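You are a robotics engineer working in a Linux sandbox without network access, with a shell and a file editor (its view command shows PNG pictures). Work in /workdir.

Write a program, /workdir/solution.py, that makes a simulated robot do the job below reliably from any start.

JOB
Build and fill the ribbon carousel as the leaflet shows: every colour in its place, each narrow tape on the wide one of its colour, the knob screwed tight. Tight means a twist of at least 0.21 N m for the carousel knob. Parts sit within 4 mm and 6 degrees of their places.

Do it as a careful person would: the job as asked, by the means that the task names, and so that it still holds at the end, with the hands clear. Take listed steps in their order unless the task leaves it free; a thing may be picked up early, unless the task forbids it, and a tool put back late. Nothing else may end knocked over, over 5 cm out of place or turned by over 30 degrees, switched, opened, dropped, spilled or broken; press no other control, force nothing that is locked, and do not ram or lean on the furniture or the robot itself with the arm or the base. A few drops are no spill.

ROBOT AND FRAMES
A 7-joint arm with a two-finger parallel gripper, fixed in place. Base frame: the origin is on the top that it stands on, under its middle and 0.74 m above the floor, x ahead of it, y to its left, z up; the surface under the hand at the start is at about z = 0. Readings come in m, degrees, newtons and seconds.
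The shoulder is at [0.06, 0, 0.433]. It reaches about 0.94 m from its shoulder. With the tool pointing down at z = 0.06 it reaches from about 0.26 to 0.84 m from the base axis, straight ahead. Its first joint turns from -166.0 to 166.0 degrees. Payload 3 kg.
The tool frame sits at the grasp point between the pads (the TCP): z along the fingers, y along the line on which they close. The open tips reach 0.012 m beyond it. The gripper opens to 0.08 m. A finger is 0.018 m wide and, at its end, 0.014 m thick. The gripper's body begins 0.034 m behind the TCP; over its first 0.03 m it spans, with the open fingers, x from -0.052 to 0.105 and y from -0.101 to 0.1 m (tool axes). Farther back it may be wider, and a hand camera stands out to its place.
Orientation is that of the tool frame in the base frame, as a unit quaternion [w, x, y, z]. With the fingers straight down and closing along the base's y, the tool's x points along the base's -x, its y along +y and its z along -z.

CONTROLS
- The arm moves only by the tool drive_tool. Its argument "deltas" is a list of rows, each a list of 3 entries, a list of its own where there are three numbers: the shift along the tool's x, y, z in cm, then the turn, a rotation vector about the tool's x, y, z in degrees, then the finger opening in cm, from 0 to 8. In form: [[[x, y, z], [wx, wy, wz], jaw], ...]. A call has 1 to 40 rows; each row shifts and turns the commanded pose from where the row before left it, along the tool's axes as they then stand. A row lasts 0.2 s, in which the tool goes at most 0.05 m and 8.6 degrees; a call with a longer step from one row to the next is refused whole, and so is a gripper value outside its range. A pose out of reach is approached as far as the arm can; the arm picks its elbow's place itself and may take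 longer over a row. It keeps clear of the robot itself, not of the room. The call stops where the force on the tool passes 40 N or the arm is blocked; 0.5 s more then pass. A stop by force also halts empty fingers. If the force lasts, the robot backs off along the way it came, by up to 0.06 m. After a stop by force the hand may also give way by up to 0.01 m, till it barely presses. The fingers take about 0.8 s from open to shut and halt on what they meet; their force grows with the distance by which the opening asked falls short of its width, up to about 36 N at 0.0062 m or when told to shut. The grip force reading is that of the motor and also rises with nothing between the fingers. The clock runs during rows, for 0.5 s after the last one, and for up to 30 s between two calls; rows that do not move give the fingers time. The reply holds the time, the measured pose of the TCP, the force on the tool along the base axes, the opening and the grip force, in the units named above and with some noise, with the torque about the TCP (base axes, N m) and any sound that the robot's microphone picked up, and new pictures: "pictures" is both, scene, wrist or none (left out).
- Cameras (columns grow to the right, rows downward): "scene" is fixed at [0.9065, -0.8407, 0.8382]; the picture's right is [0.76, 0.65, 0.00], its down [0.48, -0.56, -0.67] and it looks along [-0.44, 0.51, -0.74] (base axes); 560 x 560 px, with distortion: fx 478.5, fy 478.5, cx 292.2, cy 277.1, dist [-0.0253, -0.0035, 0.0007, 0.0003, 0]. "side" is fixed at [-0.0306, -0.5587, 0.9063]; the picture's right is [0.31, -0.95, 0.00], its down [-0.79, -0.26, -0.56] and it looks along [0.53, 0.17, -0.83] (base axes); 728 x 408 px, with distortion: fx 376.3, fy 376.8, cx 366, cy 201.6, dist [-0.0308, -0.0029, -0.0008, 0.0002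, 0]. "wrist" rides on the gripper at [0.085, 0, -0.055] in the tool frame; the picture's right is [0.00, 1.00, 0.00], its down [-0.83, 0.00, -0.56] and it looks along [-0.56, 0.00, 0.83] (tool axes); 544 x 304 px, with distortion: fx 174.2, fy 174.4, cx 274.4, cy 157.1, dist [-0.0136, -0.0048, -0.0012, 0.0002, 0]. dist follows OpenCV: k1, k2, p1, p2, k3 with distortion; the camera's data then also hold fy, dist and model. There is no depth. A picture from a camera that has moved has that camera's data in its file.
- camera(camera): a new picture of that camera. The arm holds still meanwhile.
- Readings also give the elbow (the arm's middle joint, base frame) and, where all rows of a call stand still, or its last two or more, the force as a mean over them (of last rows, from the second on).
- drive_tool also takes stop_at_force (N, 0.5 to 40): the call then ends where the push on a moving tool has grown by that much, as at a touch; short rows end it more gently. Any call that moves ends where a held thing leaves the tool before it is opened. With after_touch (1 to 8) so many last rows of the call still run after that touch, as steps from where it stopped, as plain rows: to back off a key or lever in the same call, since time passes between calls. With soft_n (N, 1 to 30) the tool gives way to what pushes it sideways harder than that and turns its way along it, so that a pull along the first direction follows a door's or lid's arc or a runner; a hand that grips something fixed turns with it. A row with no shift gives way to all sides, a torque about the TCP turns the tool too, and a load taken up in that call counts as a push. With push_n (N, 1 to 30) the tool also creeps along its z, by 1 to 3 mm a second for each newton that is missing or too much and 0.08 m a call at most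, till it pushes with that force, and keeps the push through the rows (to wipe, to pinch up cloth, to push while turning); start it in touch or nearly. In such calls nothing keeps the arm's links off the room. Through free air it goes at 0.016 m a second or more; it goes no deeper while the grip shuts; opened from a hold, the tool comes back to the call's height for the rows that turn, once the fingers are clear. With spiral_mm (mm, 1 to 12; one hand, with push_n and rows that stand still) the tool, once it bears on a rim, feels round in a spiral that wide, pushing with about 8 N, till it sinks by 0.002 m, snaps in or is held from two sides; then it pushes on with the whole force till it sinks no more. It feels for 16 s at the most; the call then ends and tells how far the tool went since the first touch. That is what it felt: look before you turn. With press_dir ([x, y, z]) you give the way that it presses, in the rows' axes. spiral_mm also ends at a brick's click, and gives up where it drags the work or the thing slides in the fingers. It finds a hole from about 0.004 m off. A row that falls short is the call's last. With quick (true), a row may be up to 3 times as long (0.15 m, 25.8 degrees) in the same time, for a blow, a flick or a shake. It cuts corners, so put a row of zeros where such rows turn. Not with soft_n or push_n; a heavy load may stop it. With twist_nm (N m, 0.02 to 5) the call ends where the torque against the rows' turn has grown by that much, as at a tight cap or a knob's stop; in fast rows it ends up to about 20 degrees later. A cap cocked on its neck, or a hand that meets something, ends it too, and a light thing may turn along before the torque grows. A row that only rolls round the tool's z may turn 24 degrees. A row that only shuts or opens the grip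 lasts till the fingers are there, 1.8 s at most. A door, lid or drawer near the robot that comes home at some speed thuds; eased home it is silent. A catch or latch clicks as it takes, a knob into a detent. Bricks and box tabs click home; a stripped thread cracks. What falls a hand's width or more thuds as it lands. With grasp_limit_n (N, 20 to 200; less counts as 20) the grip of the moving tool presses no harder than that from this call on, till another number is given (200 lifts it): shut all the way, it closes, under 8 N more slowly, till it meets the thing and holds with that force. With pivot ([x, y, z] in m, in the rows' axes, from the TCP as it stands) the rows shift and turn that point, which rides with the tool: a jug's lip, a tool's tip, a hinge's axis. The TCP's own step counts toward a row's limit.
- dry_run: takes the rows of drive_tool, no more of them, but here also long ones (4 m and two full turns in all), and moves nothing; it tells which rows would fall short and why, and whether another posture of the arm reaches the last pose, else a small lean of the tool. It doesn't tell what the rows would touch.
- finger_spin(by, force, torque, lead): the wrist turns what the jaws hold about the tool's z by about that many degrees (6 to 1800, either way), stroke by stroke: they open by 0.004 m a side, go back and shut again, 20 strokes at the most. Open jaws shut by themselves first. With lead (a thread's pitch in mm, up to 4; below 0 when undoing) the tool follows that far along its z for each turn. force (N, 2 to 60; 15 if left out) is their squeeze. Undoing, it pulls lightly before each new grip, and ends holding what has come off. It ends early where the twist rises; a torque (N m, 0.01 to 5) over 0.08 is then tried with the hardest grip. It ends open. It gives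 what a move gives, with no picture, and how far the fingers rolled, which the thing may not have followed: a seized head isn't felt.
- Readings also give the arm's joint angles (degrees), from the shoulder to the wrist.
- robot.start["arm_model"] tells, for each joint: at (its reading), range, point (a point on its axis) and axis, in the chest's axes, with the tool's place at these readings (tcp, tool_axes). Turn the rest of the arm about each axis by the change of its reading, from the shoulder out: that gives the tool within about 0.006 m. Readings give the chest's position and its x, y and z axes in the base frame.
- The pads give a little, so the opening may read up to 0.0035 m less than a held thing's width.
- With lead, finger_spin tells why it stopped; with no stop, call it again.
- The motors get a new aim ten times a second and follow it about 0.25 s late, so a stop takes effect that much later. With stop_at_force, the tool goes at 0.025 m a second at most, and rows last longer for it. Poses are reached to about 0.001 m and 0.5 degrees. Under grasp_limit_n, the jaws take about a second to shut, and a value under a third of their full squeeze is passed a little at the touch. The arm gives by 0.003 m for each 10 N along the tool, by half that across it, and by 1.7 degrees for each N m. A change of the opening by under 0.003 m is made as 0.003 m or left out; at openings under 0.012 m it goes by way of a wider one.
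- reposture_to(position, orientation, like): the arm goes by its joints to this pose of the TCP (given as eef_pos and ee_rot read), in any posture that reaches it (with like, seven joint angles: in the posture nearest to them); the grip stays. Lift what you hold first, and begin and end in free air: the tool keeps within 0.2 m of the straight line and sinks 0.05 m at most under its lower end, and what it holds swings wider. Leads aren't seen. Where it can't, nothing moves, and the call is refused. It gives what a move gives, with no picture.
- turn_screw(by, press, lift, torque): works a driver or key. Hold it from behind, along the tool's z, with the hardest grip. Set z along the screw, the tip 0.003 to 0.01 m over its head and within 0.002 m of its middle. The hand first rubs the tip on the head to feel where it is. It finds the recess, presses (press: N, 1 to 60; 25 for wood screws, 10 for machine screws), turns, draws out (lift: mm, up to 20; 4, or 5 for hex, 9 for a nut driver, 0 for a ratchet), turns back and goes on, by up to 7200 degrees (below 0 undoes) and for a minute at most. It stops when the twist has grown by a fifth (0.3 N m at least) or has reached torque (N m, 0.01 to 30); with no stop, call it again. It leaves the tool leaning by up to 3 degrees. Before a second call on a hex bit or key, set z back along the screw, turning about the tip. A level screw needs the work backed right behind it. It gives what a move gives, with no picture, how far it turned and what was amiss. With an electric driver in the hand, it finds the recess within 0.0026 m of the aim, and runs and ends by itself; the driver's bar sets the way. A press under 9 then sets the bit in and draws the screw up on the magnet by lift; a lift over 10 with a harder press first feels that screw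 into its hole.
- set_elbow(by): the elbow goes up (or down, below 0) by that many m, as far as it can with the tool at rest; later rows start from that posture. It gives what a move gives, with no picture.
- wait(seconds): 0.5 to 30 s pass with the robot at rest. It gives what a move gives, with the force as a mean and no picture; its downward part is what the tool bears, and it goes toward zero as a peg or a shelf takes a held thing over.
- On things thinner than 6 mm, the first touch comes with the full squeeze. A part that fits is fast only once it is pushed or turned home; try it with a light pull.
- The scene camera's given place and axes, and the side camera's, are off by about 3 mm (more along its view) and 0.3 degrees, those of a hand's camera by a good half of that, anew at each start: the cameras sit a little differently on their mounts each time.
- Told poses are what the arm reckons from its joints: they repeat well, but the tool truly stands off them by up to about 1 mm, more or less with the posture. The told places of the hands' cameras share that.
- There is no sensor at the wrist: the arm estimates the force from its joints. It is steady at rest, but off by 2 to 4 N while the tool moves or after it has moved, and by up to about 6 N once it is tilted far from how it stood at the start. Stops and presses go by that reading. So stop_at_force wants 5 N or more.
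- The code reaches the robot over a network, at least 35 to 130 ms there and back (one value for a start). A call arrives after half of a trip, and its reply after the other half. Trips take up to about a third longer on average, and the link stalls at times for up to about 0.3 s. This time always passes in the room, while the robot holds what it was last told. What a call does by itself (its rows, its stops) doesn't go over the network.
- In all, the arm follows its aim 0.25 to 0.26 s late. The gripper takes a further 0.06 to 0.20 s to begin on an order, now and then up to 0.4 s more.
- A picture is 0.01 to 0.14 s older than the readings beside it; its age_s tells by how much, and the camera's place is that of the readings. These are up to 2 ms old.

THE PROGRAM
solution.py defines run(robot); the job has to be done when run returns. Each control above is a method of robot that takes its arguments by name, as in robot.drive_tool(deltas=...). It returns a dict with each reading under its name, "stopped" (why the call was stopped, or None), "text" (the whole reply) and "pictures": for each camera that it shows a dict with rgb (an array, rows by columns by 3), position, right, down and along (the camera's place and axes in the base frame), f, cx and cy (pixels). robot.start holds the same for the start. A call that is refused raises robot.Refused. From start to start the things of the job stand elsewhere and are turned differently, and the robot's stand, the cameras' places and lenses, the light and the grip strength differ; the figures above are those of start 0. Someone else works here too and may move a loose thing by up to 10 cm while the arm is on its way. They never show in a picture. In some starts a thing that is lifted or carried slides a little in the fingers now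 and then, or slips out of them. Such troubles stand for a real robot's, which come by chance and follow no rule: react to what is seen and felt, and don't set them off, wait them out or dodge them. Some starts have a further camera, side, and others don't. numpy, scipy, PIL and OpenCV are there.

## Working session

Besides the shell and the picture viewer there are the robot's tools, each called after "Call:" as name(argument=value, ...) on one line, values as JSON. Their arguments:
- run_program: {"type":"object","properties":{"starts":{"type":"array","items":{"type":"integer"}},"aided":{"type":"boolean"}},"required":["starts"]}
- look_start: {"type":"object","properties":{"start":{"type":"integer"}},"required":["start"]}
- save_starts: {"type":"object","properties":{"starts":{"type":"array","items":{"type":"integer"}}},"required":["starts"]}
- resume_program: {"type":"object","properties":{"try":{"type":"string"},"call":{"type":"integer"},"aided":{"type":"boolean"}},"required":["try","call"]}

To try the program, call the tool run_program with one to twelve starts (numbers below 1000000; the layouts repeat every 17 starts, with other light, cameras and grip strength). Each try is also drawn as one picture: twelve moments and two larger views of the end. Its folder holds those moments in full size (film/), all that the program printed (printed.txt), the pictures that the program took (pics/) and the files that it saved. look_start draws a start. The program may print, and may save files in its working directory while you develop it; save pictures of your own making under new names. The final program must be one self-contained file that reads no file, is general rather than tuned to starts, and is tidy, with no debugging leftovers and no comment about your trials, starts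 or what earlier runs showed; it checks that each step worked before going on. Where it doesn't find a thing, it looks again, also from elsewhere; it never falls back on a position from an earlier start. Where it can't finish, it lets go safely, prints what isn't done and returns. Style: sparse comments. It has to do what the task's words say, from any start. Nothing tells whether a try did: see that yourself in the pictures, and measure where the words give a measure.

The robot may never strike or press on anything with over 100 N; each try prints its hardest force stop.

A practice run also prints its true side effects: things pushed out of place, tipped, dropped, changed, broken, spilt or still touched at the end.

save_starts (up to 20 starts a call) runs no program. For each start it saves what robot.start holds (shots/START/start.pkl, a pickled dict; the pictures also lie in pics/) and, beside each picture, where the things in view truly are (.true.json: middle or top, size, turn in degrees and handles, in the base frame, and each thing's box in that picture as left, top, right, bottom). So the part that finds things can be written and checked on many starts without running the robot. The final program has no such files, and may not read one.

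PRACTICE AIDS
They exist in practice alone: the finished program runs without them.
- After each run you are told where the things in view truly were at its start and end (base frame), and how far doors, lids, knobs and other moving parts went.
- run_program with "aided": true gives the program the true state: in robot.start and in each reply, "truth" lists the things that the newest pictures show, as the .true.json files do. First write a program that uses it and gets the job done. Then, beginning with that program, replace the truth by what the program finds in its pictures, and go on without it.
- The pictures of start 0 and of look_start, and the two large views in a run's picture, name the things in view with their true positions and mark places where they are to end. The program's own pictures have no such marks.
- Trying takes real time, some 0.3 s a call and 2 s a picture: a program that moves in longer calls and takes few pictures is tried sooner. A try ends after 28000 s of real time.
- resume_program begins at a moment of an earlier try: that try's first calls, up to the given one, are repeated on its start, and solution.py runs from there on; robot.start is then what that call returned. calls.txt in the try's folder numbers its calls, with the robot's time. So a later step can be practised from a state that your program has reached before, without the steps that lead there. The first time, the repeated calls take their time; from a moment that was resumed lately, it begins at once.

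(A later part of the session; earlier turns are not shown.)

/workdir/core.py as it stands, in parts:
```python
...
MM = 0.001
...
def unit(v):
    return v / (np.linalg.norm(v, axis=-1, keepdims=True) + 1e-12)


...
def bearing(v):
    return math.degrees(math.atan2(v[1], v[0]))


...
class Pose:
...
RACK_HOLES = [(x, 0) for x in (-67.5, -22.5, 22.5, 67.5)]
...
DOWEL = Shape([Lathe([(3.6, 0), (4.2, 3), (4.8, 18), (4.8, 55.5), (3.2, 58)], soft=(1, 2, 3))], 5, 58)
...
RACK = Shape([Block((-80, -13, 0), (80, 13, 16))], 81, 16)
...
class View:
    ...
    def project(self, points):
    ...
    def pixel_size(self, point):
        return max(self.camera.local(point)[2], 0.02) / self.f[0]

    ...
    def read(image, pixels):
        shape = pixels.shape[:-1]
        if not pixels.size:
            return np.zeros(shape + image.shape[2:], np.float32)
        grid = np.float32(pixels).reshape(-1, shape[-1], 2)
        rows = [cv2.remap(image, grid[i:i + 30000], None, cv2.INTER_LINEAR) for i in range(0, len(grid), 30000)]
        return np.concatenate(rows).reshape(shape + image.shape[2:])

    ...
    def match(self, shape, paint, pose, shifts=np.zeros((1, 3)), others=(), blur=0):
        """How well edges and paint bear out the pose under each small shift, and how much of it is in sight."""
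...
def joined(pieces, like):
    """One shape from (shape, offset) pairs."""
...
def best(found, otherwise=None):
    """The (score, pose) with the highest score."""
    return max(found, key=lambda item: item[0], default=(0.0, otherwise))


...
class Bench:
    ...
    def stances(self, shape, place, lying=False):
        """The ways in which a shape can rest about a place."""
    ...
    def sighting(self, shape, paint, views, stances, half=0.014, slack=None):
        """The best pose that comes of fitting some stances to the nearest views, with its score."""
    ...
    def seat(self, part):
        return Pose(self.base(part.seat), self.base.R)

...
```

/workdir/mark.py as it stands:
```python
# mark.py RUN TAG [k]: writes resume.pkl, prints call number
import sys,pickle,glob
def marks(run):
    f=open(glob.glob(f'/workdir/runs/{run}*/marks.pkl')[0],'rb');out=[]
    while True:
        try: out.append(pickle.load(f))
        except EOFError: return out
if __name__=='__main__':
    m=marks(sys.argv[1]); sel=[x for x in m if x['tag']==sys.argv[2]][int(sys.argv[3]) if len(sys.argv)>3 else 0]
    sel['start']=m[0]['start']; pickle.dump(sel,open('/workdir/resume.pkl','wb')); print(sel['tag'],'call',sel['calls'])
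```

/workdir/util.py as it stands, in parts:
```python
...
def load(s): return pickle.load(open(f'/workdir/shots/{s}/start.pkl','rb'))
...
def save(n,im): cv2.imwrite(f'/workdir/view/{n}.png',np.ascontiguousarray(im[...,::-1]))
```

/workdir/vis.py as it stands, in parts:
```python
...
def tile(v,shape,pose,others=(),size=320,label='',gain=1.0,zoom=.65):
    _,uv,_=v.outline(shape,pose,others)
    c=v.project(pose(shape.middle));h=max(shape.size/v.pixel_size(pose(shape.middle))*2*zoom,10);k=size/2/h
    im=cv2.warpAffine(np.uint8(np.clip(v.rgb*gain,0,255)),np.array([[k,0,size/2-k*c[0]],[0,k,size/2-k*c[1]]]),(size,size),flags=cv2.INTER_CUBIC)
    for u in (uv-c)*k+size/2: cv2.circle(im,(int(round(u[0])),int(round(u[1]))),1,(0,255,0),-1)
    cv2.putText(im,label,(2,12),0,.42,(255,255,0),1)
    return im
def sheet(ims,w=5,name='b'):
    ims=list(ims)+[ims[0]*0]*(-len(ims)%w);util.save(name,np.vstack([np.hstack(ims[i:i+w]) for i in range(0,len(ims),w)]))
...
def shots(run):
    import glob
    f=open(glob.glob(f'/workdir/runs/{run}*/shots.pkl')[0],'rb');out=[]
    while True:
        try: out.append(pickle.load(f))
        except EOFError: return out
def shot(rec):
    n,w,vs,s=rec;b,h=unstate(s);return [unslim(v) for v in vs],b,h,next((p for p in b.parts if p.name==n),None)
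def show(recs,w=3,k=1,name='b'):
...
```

```bash
cd /workdir && for s in 13 16 1 3; do echo "#### $s"; grep -v "^route\|twins\|force\|  base\|  gap\|tape\|spool" runs/022_start$s/log.txt | awk '/^==/{printf "\n%s %s %s: ",$2,$3,$5; next} {print}' | cut -c1-120 | grep -v "^$" | head -75; done
```

```text
#### 13
calibrated [-0.98, 0.07, 0.79] [-0.1222, -0.0036, 0.0432] [0.5112, -0.2746, 0.009] [15.03, -6.25, 0.0] [0.68, 0.67, 0.69
  rack 0.597 None
stock sleeve [0.26, 0.24, 0.2] 0.256
stock knob [0.52, 0.19, 0.19] 0.525
dowel 1 12:  grasp dowel 1 0.478 [0.0, 0.0, -1.0] 180.0
  rack 0.488 [-0.95, 7.58, 0.33]
 grasp dowel 1 0.413 [0.0, 0.0, -1.0] 180.0
  rack 0.435 [-10.51, 1.92, -0.07]
  rack 0.499 [10.19, -2.21, 0.21]
 grasp dowel 1 0.413 [0.0, 0.0, -1.0] 180.0
  rack 0.426 [-12.85, 2.2, -0.02]
  rack 0.526 [13.47, -2.11, 0.23]
 grasp dowel 1 0.413 [0.0, 0.0, -1.0] 180.0
  rack 0.43 [-13.13, 2.11, -0.04]
  rack 0.545 [12.86, -1.98, 0.39]
 grasp dowel 1 0.413 [0.0, 0.0, -1.0] 180.0
  rack 0.419 [-12.55, 1.37, 0.03]
  rack 0.525 [12.23, -1.53, 0.32]
 grasp dowel 1 0.413 [0.0, 0.0, -1.0] 180.0
  rack 0.413 [-12.64, 1.74, -0.02]
  rack 0.511 [12.75, -1.82, 0.19]
 grasp dowel 1 0.413 [0.0, 0.0, -1.0] 180.0
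  rack 0.417 [-12.38, 2.15, 0.08]
  rack 0.515 [12.38, -2.06, 0.25]
 grasp dowel 1 0.413 [0.0, 0.0, -1.0] 180.0
  rack 0.428 [-12.51, 1.81, 0.01]
  rack 0.527 [12.1, -1.76, 0.34]
 grasp dowel 1 0.413 [0.0, 0.0, -1.0] 180.0
  rack 0.416 [-12.7, 1.55, -0.05]
  rack 0.526 [13.39, -1.73, 0.17]
 grasp dowel 1 0.413 [0.0, 0.0, -1.0] 180.0
  rack 0.424 [-12.98, 2.18, -0.01]
  rack 0.522 [13.12, -2.22, 0.25]
TROUBLE the dowel 1 does not keep still [0.4421, -0.4225, 0.1286] 0.024
  rack 0.503 [5.19, 0.07, 0.07]
dowel 1 54:  grasp dowel 1 0.426 [0.0, 0.0, -1.0] 180.0
  rack 0.532 [-5.33, 0.23, 0.3]
 grasp dowel 1 0.414 [0.0, 0.0, -1.0] 180.0
  rack 0.41 [-13.26, -0.34, -0.05]
  rack 0.487 [2.63, 0.25, 0.07]
 grasp dowel 1 0.414 [0.0, 0.0, -1.0] 180.0
  rack 0.458 [1.67, 1.89, -0.22]
  closed 0.009 0.01 [0.17, -0.0, 44.9]
 berth 0.422 -40.029
  held 0.611 [-1.59, -0.15, -4.22] [0.0, -9.43, -0.0]
 berth 2.216 -130.111
  held 0.561 [-5.59, 0.11, 5.03] [-0.01, 0.6, -0.0]
  spiral stopped in row 2: it sank and bears again, or is held from two sides; the commanded pose is now the measured on
  after 0.491 [0.02, 0.1, 0.4] 0.217
dowel 2 77:  grasp dowel 2 0.385 [0.0, 0.0, -1.0] -160.0
  rack 0.622 [10.43, -7.5, -0.13]
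 grasp dowel 2 0.347 [0.0, 0.0, -1.0] -160.0
  rack 0.629 [-2.47, -0.34, 0.33]
 grasp dowel 2 0.342 [0.0, 0.0, -1.0] -160.0
  rack 0.596 [0.0, 0.28, 0.35]
  closed 0.009 0.01 [0.32, -0.0, 45.0]
DROP dowel 2 0.009 25 [0.4872, -0.4217, 0.1536]
TROUBLE the dowel 2 left the fingers [0.4882, -0.4189, 0.1563] 0.0
dowel 2 94: stock dowel 2 [0.48, 0.44, 0.21] 0.475
HEMMED dowel 2 [0.5327, -0.4117, 0.0128] [1.0, -0.04, 0.04]
dowel 3 98:  grasp dowel 3 0.363 [0.0, 0.0, -1.0] 50.0
  rack 0.552 [1.63, 0.52, 0.13]
 grasp dowel 3 0.343 [0.0, 0.0, -1.0] 50.0
  rack 0.63 [-0.25, -0.04, -0.07]
  closed 0.009 0.01 [-0.3, 0.0, 44.4]
DROP dowel 3 0.107 0 [0.5216, -0.3534, 0.189]
TROUBLE the dowel 3 left the fingers [0.5172, -0.3218, 0.192] 0.0
dowel 3 111: stock dowel 3 [0.56, 0.34, 0.34] 0.563
HEMMED dowel 3 [0.4877, -0.4174, 0.0138] [-1.0, 0.01, -0.0]
dowel 4 115:  grasp dowel 4 0.569 [0.0, 0.0, -1.0] 50.0
  rack 0.478 [0.6017, 0.6642, 0.1453]
 grasp dowel 4 0.519 [0.0, 0.0, -1.0] 50.0
  rack 0.494 [0.1287, -0.0635, 0.1021]
  closed 0.009 0.01 [-0.1, 0.0, 44.9]
 berth 0.526 -129.852
#### 16
calibrated [1.03, 0.02, 1.96] [-0.07, 0.01, -0.05] [0.2732, 0.4104, 0.009] [8.49, 4.47, 0.0] [0.69, 0.68, 0.63] [0.99, 0
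  rack 0.559 None
dowel 1 12:  grasp dowel 1 0.375 [0.0, 0.0, -1.0] -40.0
  rack 0.569 [0.08, 0.26, -0.02]
 grasp dowel 1 0.293 [0.0, 0.0, -1.0] -40.0
  rack 0.637 [-0.12, -0.53, -0.48]
  closed 0.009 0.01 [-0.09, -0.0, 44.9]
DROP dowel 1 0.114 25 [0.355, 0.3742, 0.204]
TROUBLE the dowel 1 left the fingers [0.3238, 0.388, 0.2068] 0.0
dowel 1 26: HEMMED dowel 1 [0.4164, 0.433, 0.0134] [0.04, 1.0, 0.01]
dowel 2 30:  grasp dowel 2 0.305 [0.0, 0.0, -1.0] 140.0
  rack 0.554 [-0.59, 1.41, 0.6]
 grasp dowel 2 0.271 [0.0, 0.0, -1.0] 140.0
  rack 0.592 [0.4821, -0.0077, 0.1898]
  closed 0.009 0.01 [-0.24, -0.0, 45.9]
DROP dowel 2 0.0 0 [0.4284, 0.3883, 0.1288]
TROUBLE the dowel 2 left the fingers [0.4287, 0.388, 0.1312] 0.0
dowel 2 43: stock dowel 2 [0.49, 0.28, 0.2] 0.489
HEMMED dowel 2 [0.4524, 0.2892, 0.0121] [-0.7685, 0.6387, 0.0372]
dowel 3 47:  grasp dowel 3 0.362 [0.0, 0.0, -1.0] 140.0
  rack 0.605 [-0.6192, 0.0398, 0.2695]
 grasp dowel 3 0.356 [0.0, 0.0, -1.0] 140.0
  rack 0.611 [0.1008, 0.1881, 0.3477]
  closed 0.009 0.01 [-0.13, -0.0, 44.7]
 berth 0.331 -130.195
  held 0.688 [-0.74, 0.34, -0.17] [0.01, 0.05, -0.0]
  spiral stopped in row 2: it sank and bears again, or is held from two sides; the commanded pose is now the measured on
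  after 0.72 [0.11, -0.15, -0.55] 0.074
dowel 4 63:  grasp dowel 4 0.42 [0.0, 0.0, -1.0] -160.0
  rack 0.617 [-0.1159, -0.0655, 0.4021]
 grasp dowel 4 0.39 [0.0, 0.0, -1.0] -160.0
  rack 0.633 [-0.2219, -0.3298, 0.2165]
  closed 0.009 0.01 [-0.19, -0.0, 45.2]
DROP dowel 4 0.118 0 [0.352, 0.445, 0.1891]
TROUBLE the dowel 4 left the fingers [0.3199, 0.4307, 0.1916] 0.0
dowel 4 78: stock dowel 4 [0.53, 0.49, 0.49] 0.53
HEMMED dowel 4 [0.4162, 0.3823, 0.0141] [0.0, -1.0, -0.01]
dowel 1 82: HEMMED dowel 1 [0.4164, 0.433, 0.0134] [0.04, 1.0, 0.01]
  closed 0.05 0.052 [-0.36, 0.0, 20.99]
  held 0.72 [-0.63, 0.38, -0.1] [0.02, -0.16, 0.0]
  spot dowel 1 0.523 [1.68, 0.34, 0.36] [0.4181, 0.4333, 0.0137] 89.724
dowel 1 100: HEMMED dowel 1 [0.4181, 0.4333, 0.0137] [0.0, 1.0, 0.0]
  spot dowel 1 0.501 [-0.09, 58.24, 0.23] [0.418, 0.4915, 0.014] 90.4
dowel 1 104: HEMMED dowel 1 [0.418, 0.4915, 0.014] [0.0, -1.0, -0.01]
  closed 0.051 0.052 [0.37, 0.0, 20.93]
  held 0.796 [0.1, 0.32, -0.44] [0.0, 0.19, 0.0]
  spot dowel 1 0.441 [0.16, -1.12, -0.01] [0.4181, 0.4904, 0.014] 90.399
dowel 1 121: HEMMED dowel 1 [0.4181, 0.4904, 0.014] [0.0, -1.0, -0.01]
  closed 0.05 0.052 [0.59, 0.0, 20.93]
  held 0.713 [-0.28, 0.29, -0.08] [-0.02, 0.09, -0.0]
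  spot dowel 1 0.468 [-0.44, -58.01, -0.48] [0.4177, 0.4324, 0.0135] 89.206
dowel 1 138: HEMMED dowel 1 [0.4177, 0.4324, 0.0135] [0.02, 1.0, 0.01]
  spot dowel 1 0.522 [0.22, 1.34, -0.1] [0.4179, 0.4337, 0.0134] 89.067
dowel 1 142: HEMMED dowel 1 [0.4179, 0.4337, 0.0134] [0.01, 1.0, 0.02]
  spot dowel 1 0.11 [-5.53, 37.99, -4.39] [0.4124, 0.4717, 0.009] 0.025
dowel 2 146: HEMMED dowel 2 [0.4524, 0.2892, 0.0121] [-0.7685, 0.6387, 0.0372]
  closed 0.042 0.044 [-0.04, -0.0, 14.42]
  held 0.629 [-0.31, 0.23, -0.36] [-0.02, -0.41, -0.0]
  spot dowel 2 0.464 [1.38, 0.37, -0.27] [0.4538, 0.2895, 0.0119] 87.862
dowel 2 164: HEMMED dowel 2 [0.4538, 0.2895, 0.0119] [-0.7775, 0.6277, 0.0373]
  closed 0.049 0.052 [0.1, -0.0, 21.33]
  held 0.699 [-1.04, 0.29, -0.07] [0.01, -0.09, 0.0]
  spot dowel 2 0.413 [-49.49, 32.58, 3.07] [0.4043, 0.3221, 0.0149] 91.304
dowel 2 182:  grasp dowel 2 9.606 [-0.36, 0.33, -0.87] -42.317
  spot dowel 2 0.536 [5.05, 4.5, -0.14] [0.4094, 0.3266, 0.0148] 91.275
 grasp dowel 2 9.264 [-0.36, 0.33, -0.87] -41.97
  spot dowel 2 0.454 [-0.44, 0.45, -0.12] [0.409, 0.3271, 0.0147] 91.249
  closed 0.009 0.01 [-39.78, 0.0, 34.45]
 berth 0.523 -100.421
  held 0.667 [-4.9, 0.01, 10.02] [0.0, 10.57, 0.0]
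 berth 1.533 -100.759
  held 0.598 [-0.25, 0.03, -0.05] [0.0, 0.23, 0.0]
  spiral None
   OFF [-0.9, 0.2, -2.5]
  after 0.369 [0.08, -0.03, 12.0] 0.058
#### 1
calibrated [0.2, -1.51, 2.98] [-0.1062, 0.1478, 0.1177] [0.2723, -0.3894, 0.009] [1.19, 3.57, 0.01] [0.67, 0.7, 0.65] [0
  rack 0.632 None
stock knob [0.6, 0.41, 0.34] 0.596
dowel 1 12:  grasp dowel 1 0.652 [0.0, 0.0, -1.0] -50.0
  rack 0.565 [0.2542, -0.2276, 0.0429]
 grasp dowel 1 0.507 [0.0, 0.0, -1.0] -50.0
  rack 0.575 [-0.1082, 0.1354, 0.3688]
  closed 0.009 0.01 [-0.08, 0.0, 44.6]
DROP dowel 1 0.091 0 [0.3689, -0.4317, 0.189]
TROUBLE the dowel 1 left the fingers [0.3438, -0.4206, 0.1923] 0.0
dowel 1 26: stock dowel 1 [0.51, 0.49, 0.45] 0.507
 grasp dowel 1 0.255 [-0.0, 0.0, -1.0] 30.0
  spot dowel 1 0.491 [0.4352, -0.1286, 0.142] [0.3677, -0.4301, 0.0092] 0.093
 grasp dowel 1 0.234 [-0.0, 0.0, -1.0] 30.0
  spot dowel 1 0.557 [0.1756, 0.2095, 0.0262] [0.3679, -0.4299, 0.0092] 0.149
  closed 0.009 0.01 [-0.23, -0.0, 44.79]
 berth 0.223 50.017
  held 0.591 [-0.06, 0.09, 0.01] [0.01, -0.17, 0.0]
  after 0.619 [-0.4462, 0.3463, 0.0809] 0.058
dowel 2 45:  grasp dowel 2 0.42 [0.0, 0.0, -1.0] 80.0
  rack 0.66 [-0.7245, 0.4203, 0.2238]
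 grasp dowel 2 0.32 [0.0, 0.0, -1.0] 80.0
  rack 0.657 [0.2282, -0.0223, 0.4896]
  closed 0.009 0.01 [0.51, 0.0, 45.2]
DROP dowel 2 0.0 0 [0.4272, -0.4125, 0.1288]
TROUBLE the dowel 2 left the fingers [0.4272, -0.4124, 0.1315] 0.0
dowel 2 60: stock dowel 2 [0.49, 0.39, 0.33] 0.494
HEMMED dowel 2 [0.411, -0.4021, 0.0139] [0.03, -1.0, -0.02]
dowel 3 64:  grasp dowel 3 0.58 [0.0, 0.0, -1.0] 40.0
  rack 0.581 [0.1189, 0.4939, 0.3763]
 grasp dowel 3 0.579 [0.0, 0.0, -1.0] 40.0
  rack 0.623 [0.3123, -0.0709, 0.1108]
  closed 0.009 0.01 [0.08, 0.0, 45.1]
DROP dowel 3 0.0 25 [0.4277, -0.3667, 0.1442]
TROUBLE the dowel 3 left the fingers [0.4279, -0.3672, 0.147] 0.0
dowel 3 77: stock dowel 3 [0.48, 0.39, 0.32] 0.48
HEMMED dowel 3 [0.4706, -0.3356, 0.0126] [-0.25, -0.97, 0.04]
dowel 4 81:  grasp dowel 4 0.2 [0.0, 0.0, -1.0] 50.0
  rack 0.614 [-0.03, -0.11, 0.12]
 grasp dowel 4 0.187 [0.0, 0.0, -1.0] 50.0
  rack 0.667 [-0.05, 0.14, 0.23]
  closed 0.009 0.01 [-0.12, 0.0, 44.9]
DROP dowel 4 0.041 0 [0.4013, -0.3331, 0.1701]
TROUBLE the dowel 4 left the fingers [0.3904, -0.3385, 0.1729] 0.0
dowel 4 94: stock dowel 4 [0.54, 0.48, 0.36] 0.541
 grasp dowel 4 0.219 [-0.0, -0.0, -1.0] 60.0
  spot dowel 4 0.359 [-0.93, 1.01, 0.28] [0.4272, -0.4119, 0.0089] 0.026
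 grasp dowel 4 0.188 [-0.0, 0.0, -1.0] 60.0
  spot dowel 4 0.548 [0.33, -1.12, -0.12] [0.4275, -0.4131, 0.0088] 0.07
  closed 0.009 0.01 [0.32, -0.0, 44.8]
 berth 0.191 39.86
  held 0.714 [0.8572, 0.1661, 0.0826] [0.01, -0.0, -0.0]
  after 0.711 [0.13, -0.07, -0.56] 0.271
dowel 2 112: HEMMED dowel 2 [0.411, -0.4021, 0.0139] [0.03, -1.0, -0.02]
  closed 0.043 0.044 [0.1, -0.0, 13.75]
  held 0.666 [-0.27, 0.05, -0.4] [-0.0, -0.17, -0.0]
  spot dowel 2 0.478 [0.18, 2.34, 0.03] [0.4112, -0.3998, 0.014] 91.335
dowel 2 131: HEMMED dowel 2 [0.4112, -0.3998, 0.014] [0.0, -1.0, -0.02]
  closed 0.042 0.044 [-0.16, 0.0, 13.75]
  held 0.564 [-0.2162, 0.146, 0.1237] [-0.0, -0.4, -0.0]
  spot dowel 2 0.455 [0.14, -0.63, -0.06] [0.4113, -0.4004, 0.0139] 90.819
dowel 2 148: HEMMED dowel 2 [0.4113, -0.4004, 0.0139] [-0.01, -1.0, -0.01]
  closed 0.043 0.044 [0.12, 0.0, 14.53]
  held 0.559 [-0.65, 0.21, -0.12] [0.01, -0.65, 0.0]
  spot dowel 2 0.51 [4.28, -3.3, 0.55] [0.4156, -0.4037, 0.0145] 92.674
dowel 2 165: HEMMED dowel 2 [0.4156, -0.4037, 0.0145] [-0.02, -1.0, -0.05]
  closed 0.043 0.044 [-0.09, 0.0, 14.5]
  held 0.548 [-0.3029, 0.2307, 0.0245] [0.01, -0.68, 0.0]
  spot dowel 2 0.449 [-4.12, -56.41, -1.42] [0.4114, -0.4601, 0.013] 89.322
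dowel 2 182: HEMMED dowel 2 [0.4114, -0.4601, 0.013] [-0.01, 1.0, 0.01]
  closed 0.043 0.044 [0.16, 0.0, 13.98]
  held 0.545 [-0.0, 0.19, 0.07] [0.02, -0.31, 0.0]
  spot dowel 2 0.453 [1.57, 57.05, -1.11] [0.413, -0.4031, 0.0119] 87.813
dowel 2 199: HEMMED dowel 2 [0.413, -0.4031, 0.0119] [-0.04, -1.0, 0.04]
  closed 0.043 0.044 [-0.05, -0.0, 13.73]
#### 3
calibrated [1.47, 0.52, 1.91] [-0.23, 0.2155, 0.0703] [0.4823, 0.0975, 0.009] [16.04, 2.33, 0.0] [0.75, 0.69, 0.65] [1.0
  rack 0.555 None
dowel 1 12:  grasp dowel 1 0.356 [0.0, 0.0, -1.0] -90.0
  rack 0.574 [0.213, -0.2922, 0.1306]
 grasp dowel 1 0.309 [0.0, 0.0, -1.0] -90.0
  rack 0.606 [-0.2336, 0.0403, 0.0461]
  closed 0.009 0.01 [-0.27, -0.0, 45.0]
DROP dowel 1 0.041 0 [0.5332, -0.0336, 0.1698]
TROUBLE the dowel 1 left the fingers [0.5288, -0.0221, 0.1729] 0.0
dowel 1 26: stock dowel 1 [0.48, 0.2, 0.19] 0.484
 grasp dowel 1 0.494 [0.0, 0.0, -1.0] 130.0
  spot dowel 1 0.465 [-0.5461, -0.5928, 0.3497] [0.5297, -0.0281, 0.0091] 0.029
 grasp dowel 1 0.49 [-0.0, 0.0, -1.0] 130.0
  spot dowel 1 0.624 [0.2472, 0.1825, 0.1825] [0.53, -0.0279, 0.0092] 0.106
  closed 0.009 0.01 [0.04, -0.0, 45.05]
 berth 0.5 84.965
  held 0.676 [0.1, 0.27, 0.01] [0.01, -0.02, 0.0]
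  after 0.654 [0.17, -0.03, -0.03] 0.148
dowel 2 45:  grasp dowel 2 0.853 [0.0, 0.0, -1.0] 80.0
  rack 0.587 [0.57, 1.2, 0.4]
 grasp dowel 2 0.807 [0.0, 0.0, -1.0] 80.0
  rack 0.592 [0.01, -0.5, 0.15]
  closed 0.009 0.01 [-0.16, -0.0, 44.7]
DROP dowel 2 0.081 0 [0.5415, 0.0177, 0.189]
TROUBLE the dowel 2 left the fingers [0.5269, 0.0367, 0.1916] 0.0
dowel 2 60: HEMMED dowel 2 [0.641, 0.052, 0.0132] [-0.7175, -0.6963, 0.0162]
dowel 3 64:  grasp dowel 3 0.366 [0.0, 0.0, -1.0] 90.0
  rack 0.623 [-0.3896, 0.601, 0.285]
 grasp dowel 3 0.341 [0.0, 0.0, -1.0] 90.0
  rack 0.608 [0.5419, 0.3209, 0.4397]
  closed 0.009 0.01 [-0.09, 0.0, 45.2]
 berth 0.324 -174.905
  held 0.718 [-0.63, 0.34, -0.13] [0.01, -0.04, 0.0]
  spiral stopped in row 2: it sank and bears again, or is held from two sides; the commanded pose is now the measured on
  after 0.709 [0.03, -0.17, -0.03] 0.017
dowel 4 80:  grasp dowel 4 0.418 [0.0, 0.0, -1.0] 150.0
  rack 0.627 [-0.8606, -0.7012, 0.3413]
 grasp dowel 4 0.403 [0.0, 0.0, -1.0] 150.0
  rack 0.624 [0.1379, 0.5289, 0.0817]
  closed 0.009 0.01 [-0.16, 0.0, 44.8]
DROP dowel 4 0.049 0 [0.6069, 0.0489, 0.1785]
TROUBLE the dowel 4 left the fingers [0.5931, 0.0547, 0.1816] 0.0
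dowel 4 95: HEMMED dowel 4 [0.5256, -0.0632, 0.014] [0.71, 0.71, -0.01]
dowel 2 99: HEMMED dowel 2 [0.641, 0.052, 0.0132] [-0.7175, -0.6963, 0.0162]
  closed 0.05 0.052 [-0.13, -0.0, 21.06]
  held 0.807 [-0.98, 0.36, -0.46] [-0.01, -0.03, 0.0]
  spot dowel 2 0.57 [-39.21, -2.38, -4.32] [0.6018, 0.0496, 0.0089] 0.035
dowel 2 117:  grasp dowel 2 0.918 [-0.0, 0.0, -1.0] 90.0
  spot dowel 2 0.565 [0.05, 0.87, 0.27] [0.6019, 0.0504, 0.0091] 0.03
 grasp dowel 2 0.891 [-0.0, 0.0, -1.0] 90.0
  spot dowel 2 0.63 [0.2169, 0.3566, 0.2544] [0.6021, 0.0508, 0.0094] 0.047
  closed 0.009 0.01 [0.4, -0.0, 44.61]
 berth 0.814 174.807
  held 0.719 [-0.24, 0.32, -0.03] [0.01, -0.21, 0.0]
  spiral stopped in row 2: it sank and bears again, or is held from two sides; the commanded pose is now the measured on
  after 0.717 [-0.12, -0.07, -0.42] 0.058
dowel 4 134: HEMMED dowel 4 [0.5256, -0.0632, 0.014] [0.71, 0.71, -0.01]
  closed 0.043 0.044 [-0.09, -0.0, 16.46]
  held 0.758 [0.2, 0.28, -1.02] [-0.03, -0.1, -0.0]
  spot dowel 4 0.479 [41.28, 41.4, -0.5] [0.5669, -0.0218, 0.0135] 89.0
dowel 4 153: HEMMED dowel 4 [0.5669, -0.0218, 0.0135] [-0.7011, -0.7129, 0.0175]
  spot dowel 4 0.476 [0.82, 1.63, -0.02] [0.5677, -0.0202, 0.0134] 89.173
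dowel 4 157: HEMMED dowel 4 [0.5677, -0.0202, 0.0134] [-0.7022, -0.7118, 0.0144]
  spot dowel 4 0.518 [-40.47, -41.57, 0.74] [0.5273, -0.0618, 0.0142] 90.638
dowel 4 161: HEMMED dowel 4 [0.5273, -0.0618, 0.0142] [0.7, 0.71, -0.01]
  closed 0.043 0.044 [0.15, 0.0, 16.43]
  held 0.77 [-0.06, 0.27, -0.43] [-0.0, -0.17, -0.0]
  spot dowel 4 0.189 [16.66, 19.72, -5.19] [0.5439, -0.0421, 0.009] 0.007
dowel 4 178: stock dowel 4 [0.38, 0.38, 0.29] 0.376
stock dowel 4 [0.28, 0.21, 0.17] 0.032
stock dowel 4 [0.59, 0.56, 0.3] 0.589
 grasp dowel 4 0.591 [-0.0, 0.0, -1.0] 150.0
  spot dowel 4 0.588 [-0.13, -1.22, -0.03] [0.5416, 0.017, 0.0089] 0.051
 grasp dowel 4 0.579 [-0.0, 0.0, -1.0] 150.0
  spot dowel 4 0.575 [0.38, 0.37, -0.02] [0.542, 0.0173, 0.0089] 0.03
```

```bash
cd /workdir && python3 - <<'E'
from vis import *
ims=[]
for s in (13,16,1,3):
    r=shots(f'022_start{s}')
    sv=[x for x in r if x[1]=='survey'][1:]
    for rec in sv[:3]:
        vs,b,h,p=shot(rec); v=vs[0]
        im=np.uint8(np.clip(v.rgb*v.gain,0,255))[:230,92:452].copy(); cv2.putText(im,str(s),(3,14),0,.5,(255,255,0),1); ims.append(im)
    ims+= [ims[0]*0]*(-len(ims)%3)
sheet(ims,3)
E
```

```text
(no output)
```

View /workdir/view/b.png

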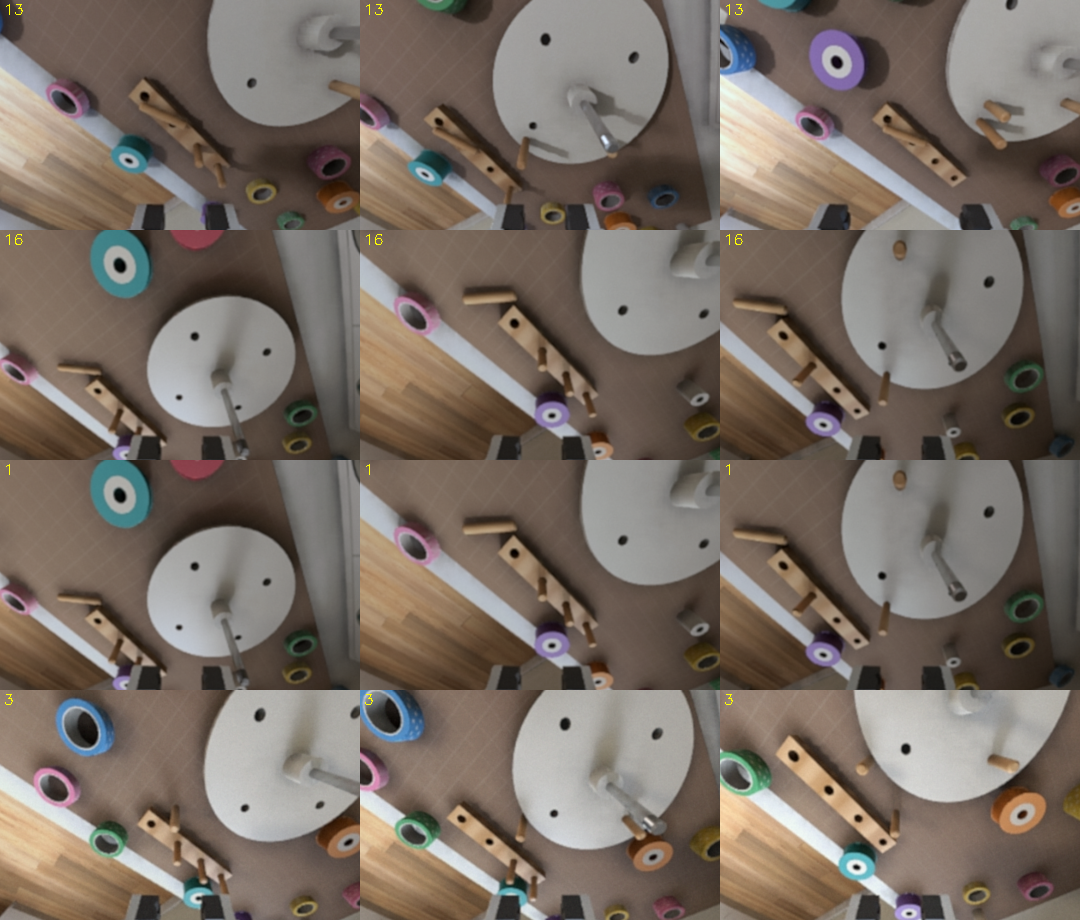

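```bash
cd /workdir && sed -i "s#runs/{run}\*/shots.pkl#runs/{run}/shots.pkl#" vis.py && sed -i "s#runs/{run}\*/marks.pkl#runs/{run}/marks.pkl#" mark.py && python3 - <<'E'
from vis import *
r=shots('022_start13')
ims=[]
true=Pose((0.5095,-0.428,0.009),np.eye(3))
sh=joined([(RACK,(0,0,0))]+[(DOWEL,np.array([*at,0])*MM) for at in RACK_HOLES],RACK)
for rec in r[1:5]:
    vs,b,h,p=shot(rec);v=vs[0]
    if len(ims)>=4: break
    est=b.rack
    for po,l in ((true,'true'),):
        ims.append(tile(v,sh,po,size=300,zoom=.5,label=f"{rec[1]} {l} {v.match(sh,None,po)[0][0]:.2f} {v.match(sh,'wood',po)[0][0]:.2f}",gain=1.2))
    print(est.p,bearing(est.R[:,0]))
sheet(ims,4)
show(r[:1],3,name='c')
E
```

```text
[ 0.51065394 -0.43000866  0.009     ] -0.032918535683555
[ 0.5096994  -0.42243305  0.009     ] 0.39157144252031845
[ 0.50937212 -0.42271865  0.009     ] -0.4526993027808653
[ 0.50999281 -0.42262233  0.009     ] -0.3344477256135989
```

View /workdir/view/b.png

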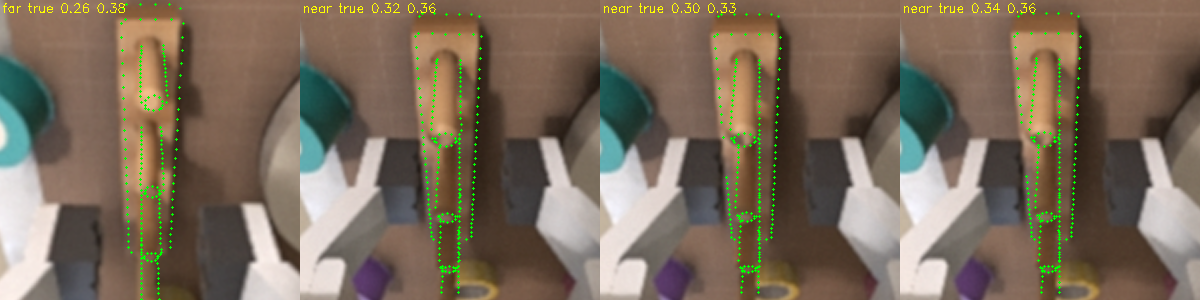

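View /workdir/view/c.png

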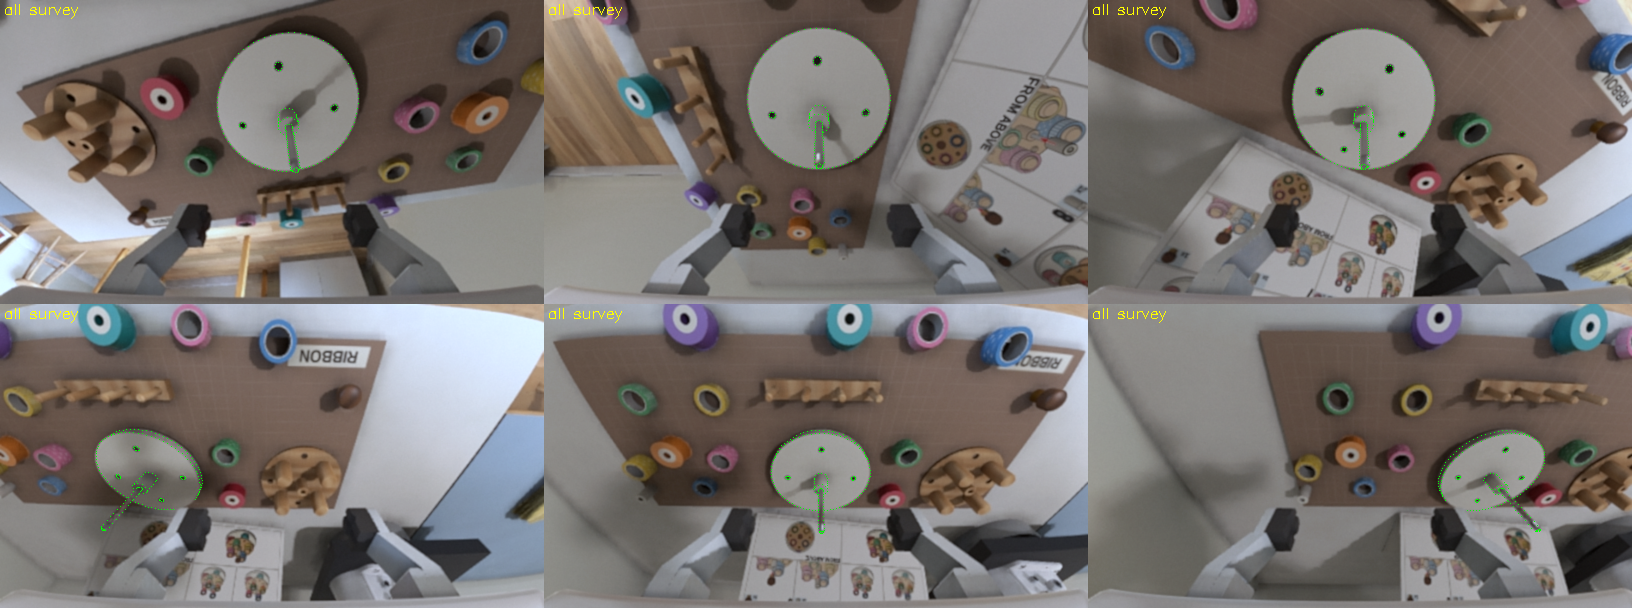

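```bash
cd /workdir && grep -n -A22 "== dowel 2 call 182" runs/022_start16/log.txt | cut -c1-150; python3 - <<'E'
from vis import *
r=[x for x in shots('022_start16') if x[0]=='dowel 2']
ims=[]
for rec in r[-5:]:
    vs,b,h,p=shot(rec);v=vs[0]
    po=v.hand.pose@h.pose if h else p.pose or b.seat(p)
    im=tile(v,DOWEL,po,size=300,zoom=.7,label=rec[1],gain=1.3)
    c=v.project(po(DOWEL.middle));hh=DOWEL.size/v.pixel_size(po(DOWEL.middle))*2*.7;k=150/hh
    ims.append(cv2.warpAffine(np.uint8(np.clip(v.rgb*1.3,0,255)),np.array([[k,0,150-k*c[0]],[0,k,150-k*c[1]]]),(300,300),flags=cv2.INTER_CUBIC))
    cv2.putText(ims[-1],rec[1],(2,12),0,.42,(255,255,0),1)
sheet(ims,5)
E
```

```text
161:== dowel 2 call 182 t 326.8
162- grasp dowel 2 9.606 [-0.36, 0.33, -0.87] -42.317
163-route 1 [[0.47, 0.263, 0.091]] [11.0, 36.0, 15.0, 127.0, 32.0, 35.0, -143.0]
164-  spot dowel 2 0.536 [5.05, 4.5, -0.14] [0.4094, 0.3266, 0.0148] 91.275
165- grasp dowel 2 9.264 [-0.36, 0.33, -0.87] -41.97
166-  spot dowel 2 0.454 [-0.44, 0.45, -0.12] [0.409, 0.3271, 0.0147] 91.249
167-  force 41.6
168-  closed 0.009 0.01 [-39.78, 0.0, 34.45]
169- berth 0.523 -100.421
170-route 2 [[0.241, 0.498, 0.211], [0.214, 0.423, 0.101]] [74.0, 55.0, -2.0, 91.0, -5.0, 96.0, -5.0]
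171-  held 0.667 [-4.9, 0.01, 10.02] [0.0, 10.57, 0.0]
172-  base 0.61 [0.28, -1.3, 0.0] -0.338
173- berth 1.533 -100.759
174-route 1 [[0.214, 0.422, 0.113]] [74.0, 45.0, -2.0, 103.0, -4.0, 82.0, -5.0]
175-  held 0.598 [-0.25, 0.03, -0.05] [0.0, 0.23, 0.0]
176-  base 0.655 [0.04, 0.42, 0.0] -0.237
177-  gap [0.32, 0.68, 6.32] 0.0
178-  spiral None
179-  gap [-0.88, -0.02, 3.22] 0.0
180-   OFF [-0.9, 0.2, -2.5]
181-  base 0.661 [0.12, -0.09, 0.0] -0.006
182-  after 0.369 [0.08, -0.03, 12.0] 0.058
183-== dowel 2 call 201 t 374.8
```

View /workdir/view/b.png

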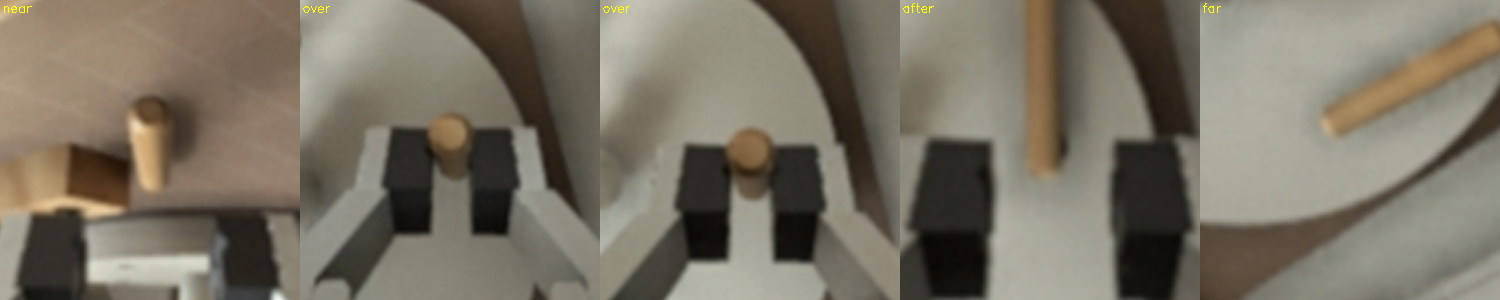

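```bash
cd /workdir && python3 - <<'E'
import json,glob
f=sorted(glob.glob('shots/0/pics/*.true.json'))[0]
d=json.load(open(f)); d=d if isinstance(d,list) else d.get('things',d)
for t in d[:3]: print(t)
from vis import *
r=[x for x in shots('022_start16') if x[0]=='dowel 2']
vs,b,h,p=shot(r[-1]);v=vs[0]
place=b.seat(p).p
sc,po=best([b.sighting(DOWEL,'wood',[v],b.stances(DOWEL,place+d,True),0.03) for d in (np.zeros(3),)])
print(sc,po.p,po.axis)
t=np.linspace(-.008,.066,300);w=np.linspace(-.012,.012,100)
side=unit(np.cross(po.axis,po(DOWEL.middle)-v.camera.p))
pts=po.p+t[None,:,None]*po.axis+w[:,None,None]*side
im=v.read(v.rgb,v.project(pts));im=cv2.resize(np.uint8(np.clip(im*1.3,0,255)),None,fx=2.5,fy=2.5)
g=v.read(v.colour,v.project(pts))[...,1:].sum(2)
for i in range(35,275,20):
    c=g[:,i]; lo=np.median(np.r_[c[:8],c[-8:]]); hi=c.max(); print(round(t[i]*1000),round(((c>(lo+hi)/2).sum())*24/99,1),end=' | ')
util.save('b',im)
E
```

```text
{'name': 'spool dowel', 'centre': [0.393, -0.478, 0.038], 'size': [0.01, 0.01, 0.058], 'yaw': 0.0, 'tilt': 0, 'foot_top_z': [0.009, 0.067], 'box': [215, 308, 222, 323]}
{'name': 'ribbon spool', 'centre': [0.31, -0.268, 0.022], 'size': [0.052, 0.052, 0.026], 'yaw': 0.0, 'tilt': 0, 'foot_top_z': [0.009, 0.035], 'box': [248, 240, 270, 263]}
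{'name': 'spool dowel', 'centre': [0.438, -0.478, 0.038], 'size': [0.01, 0.01, 0.058], 'yaw': 0.0, 'tilt': 0, 'foot_top_z': [0.009, 0.067], 'box': [231, 319, 238, 334]}
0.63522889798511 [0.21495281 0.41817993 0.03539823] [-0.18807298 -0.98205494 -0.01402322]
1 7.8 | 6 9.2 | 11 9.5 | 16 9.2 | 20 9.2 | 25 9.2 | 30 9.2 | 35 9.2 | 40 9.2 | 45 9.0 | 50 9.0 | 55 8.7 | 
```

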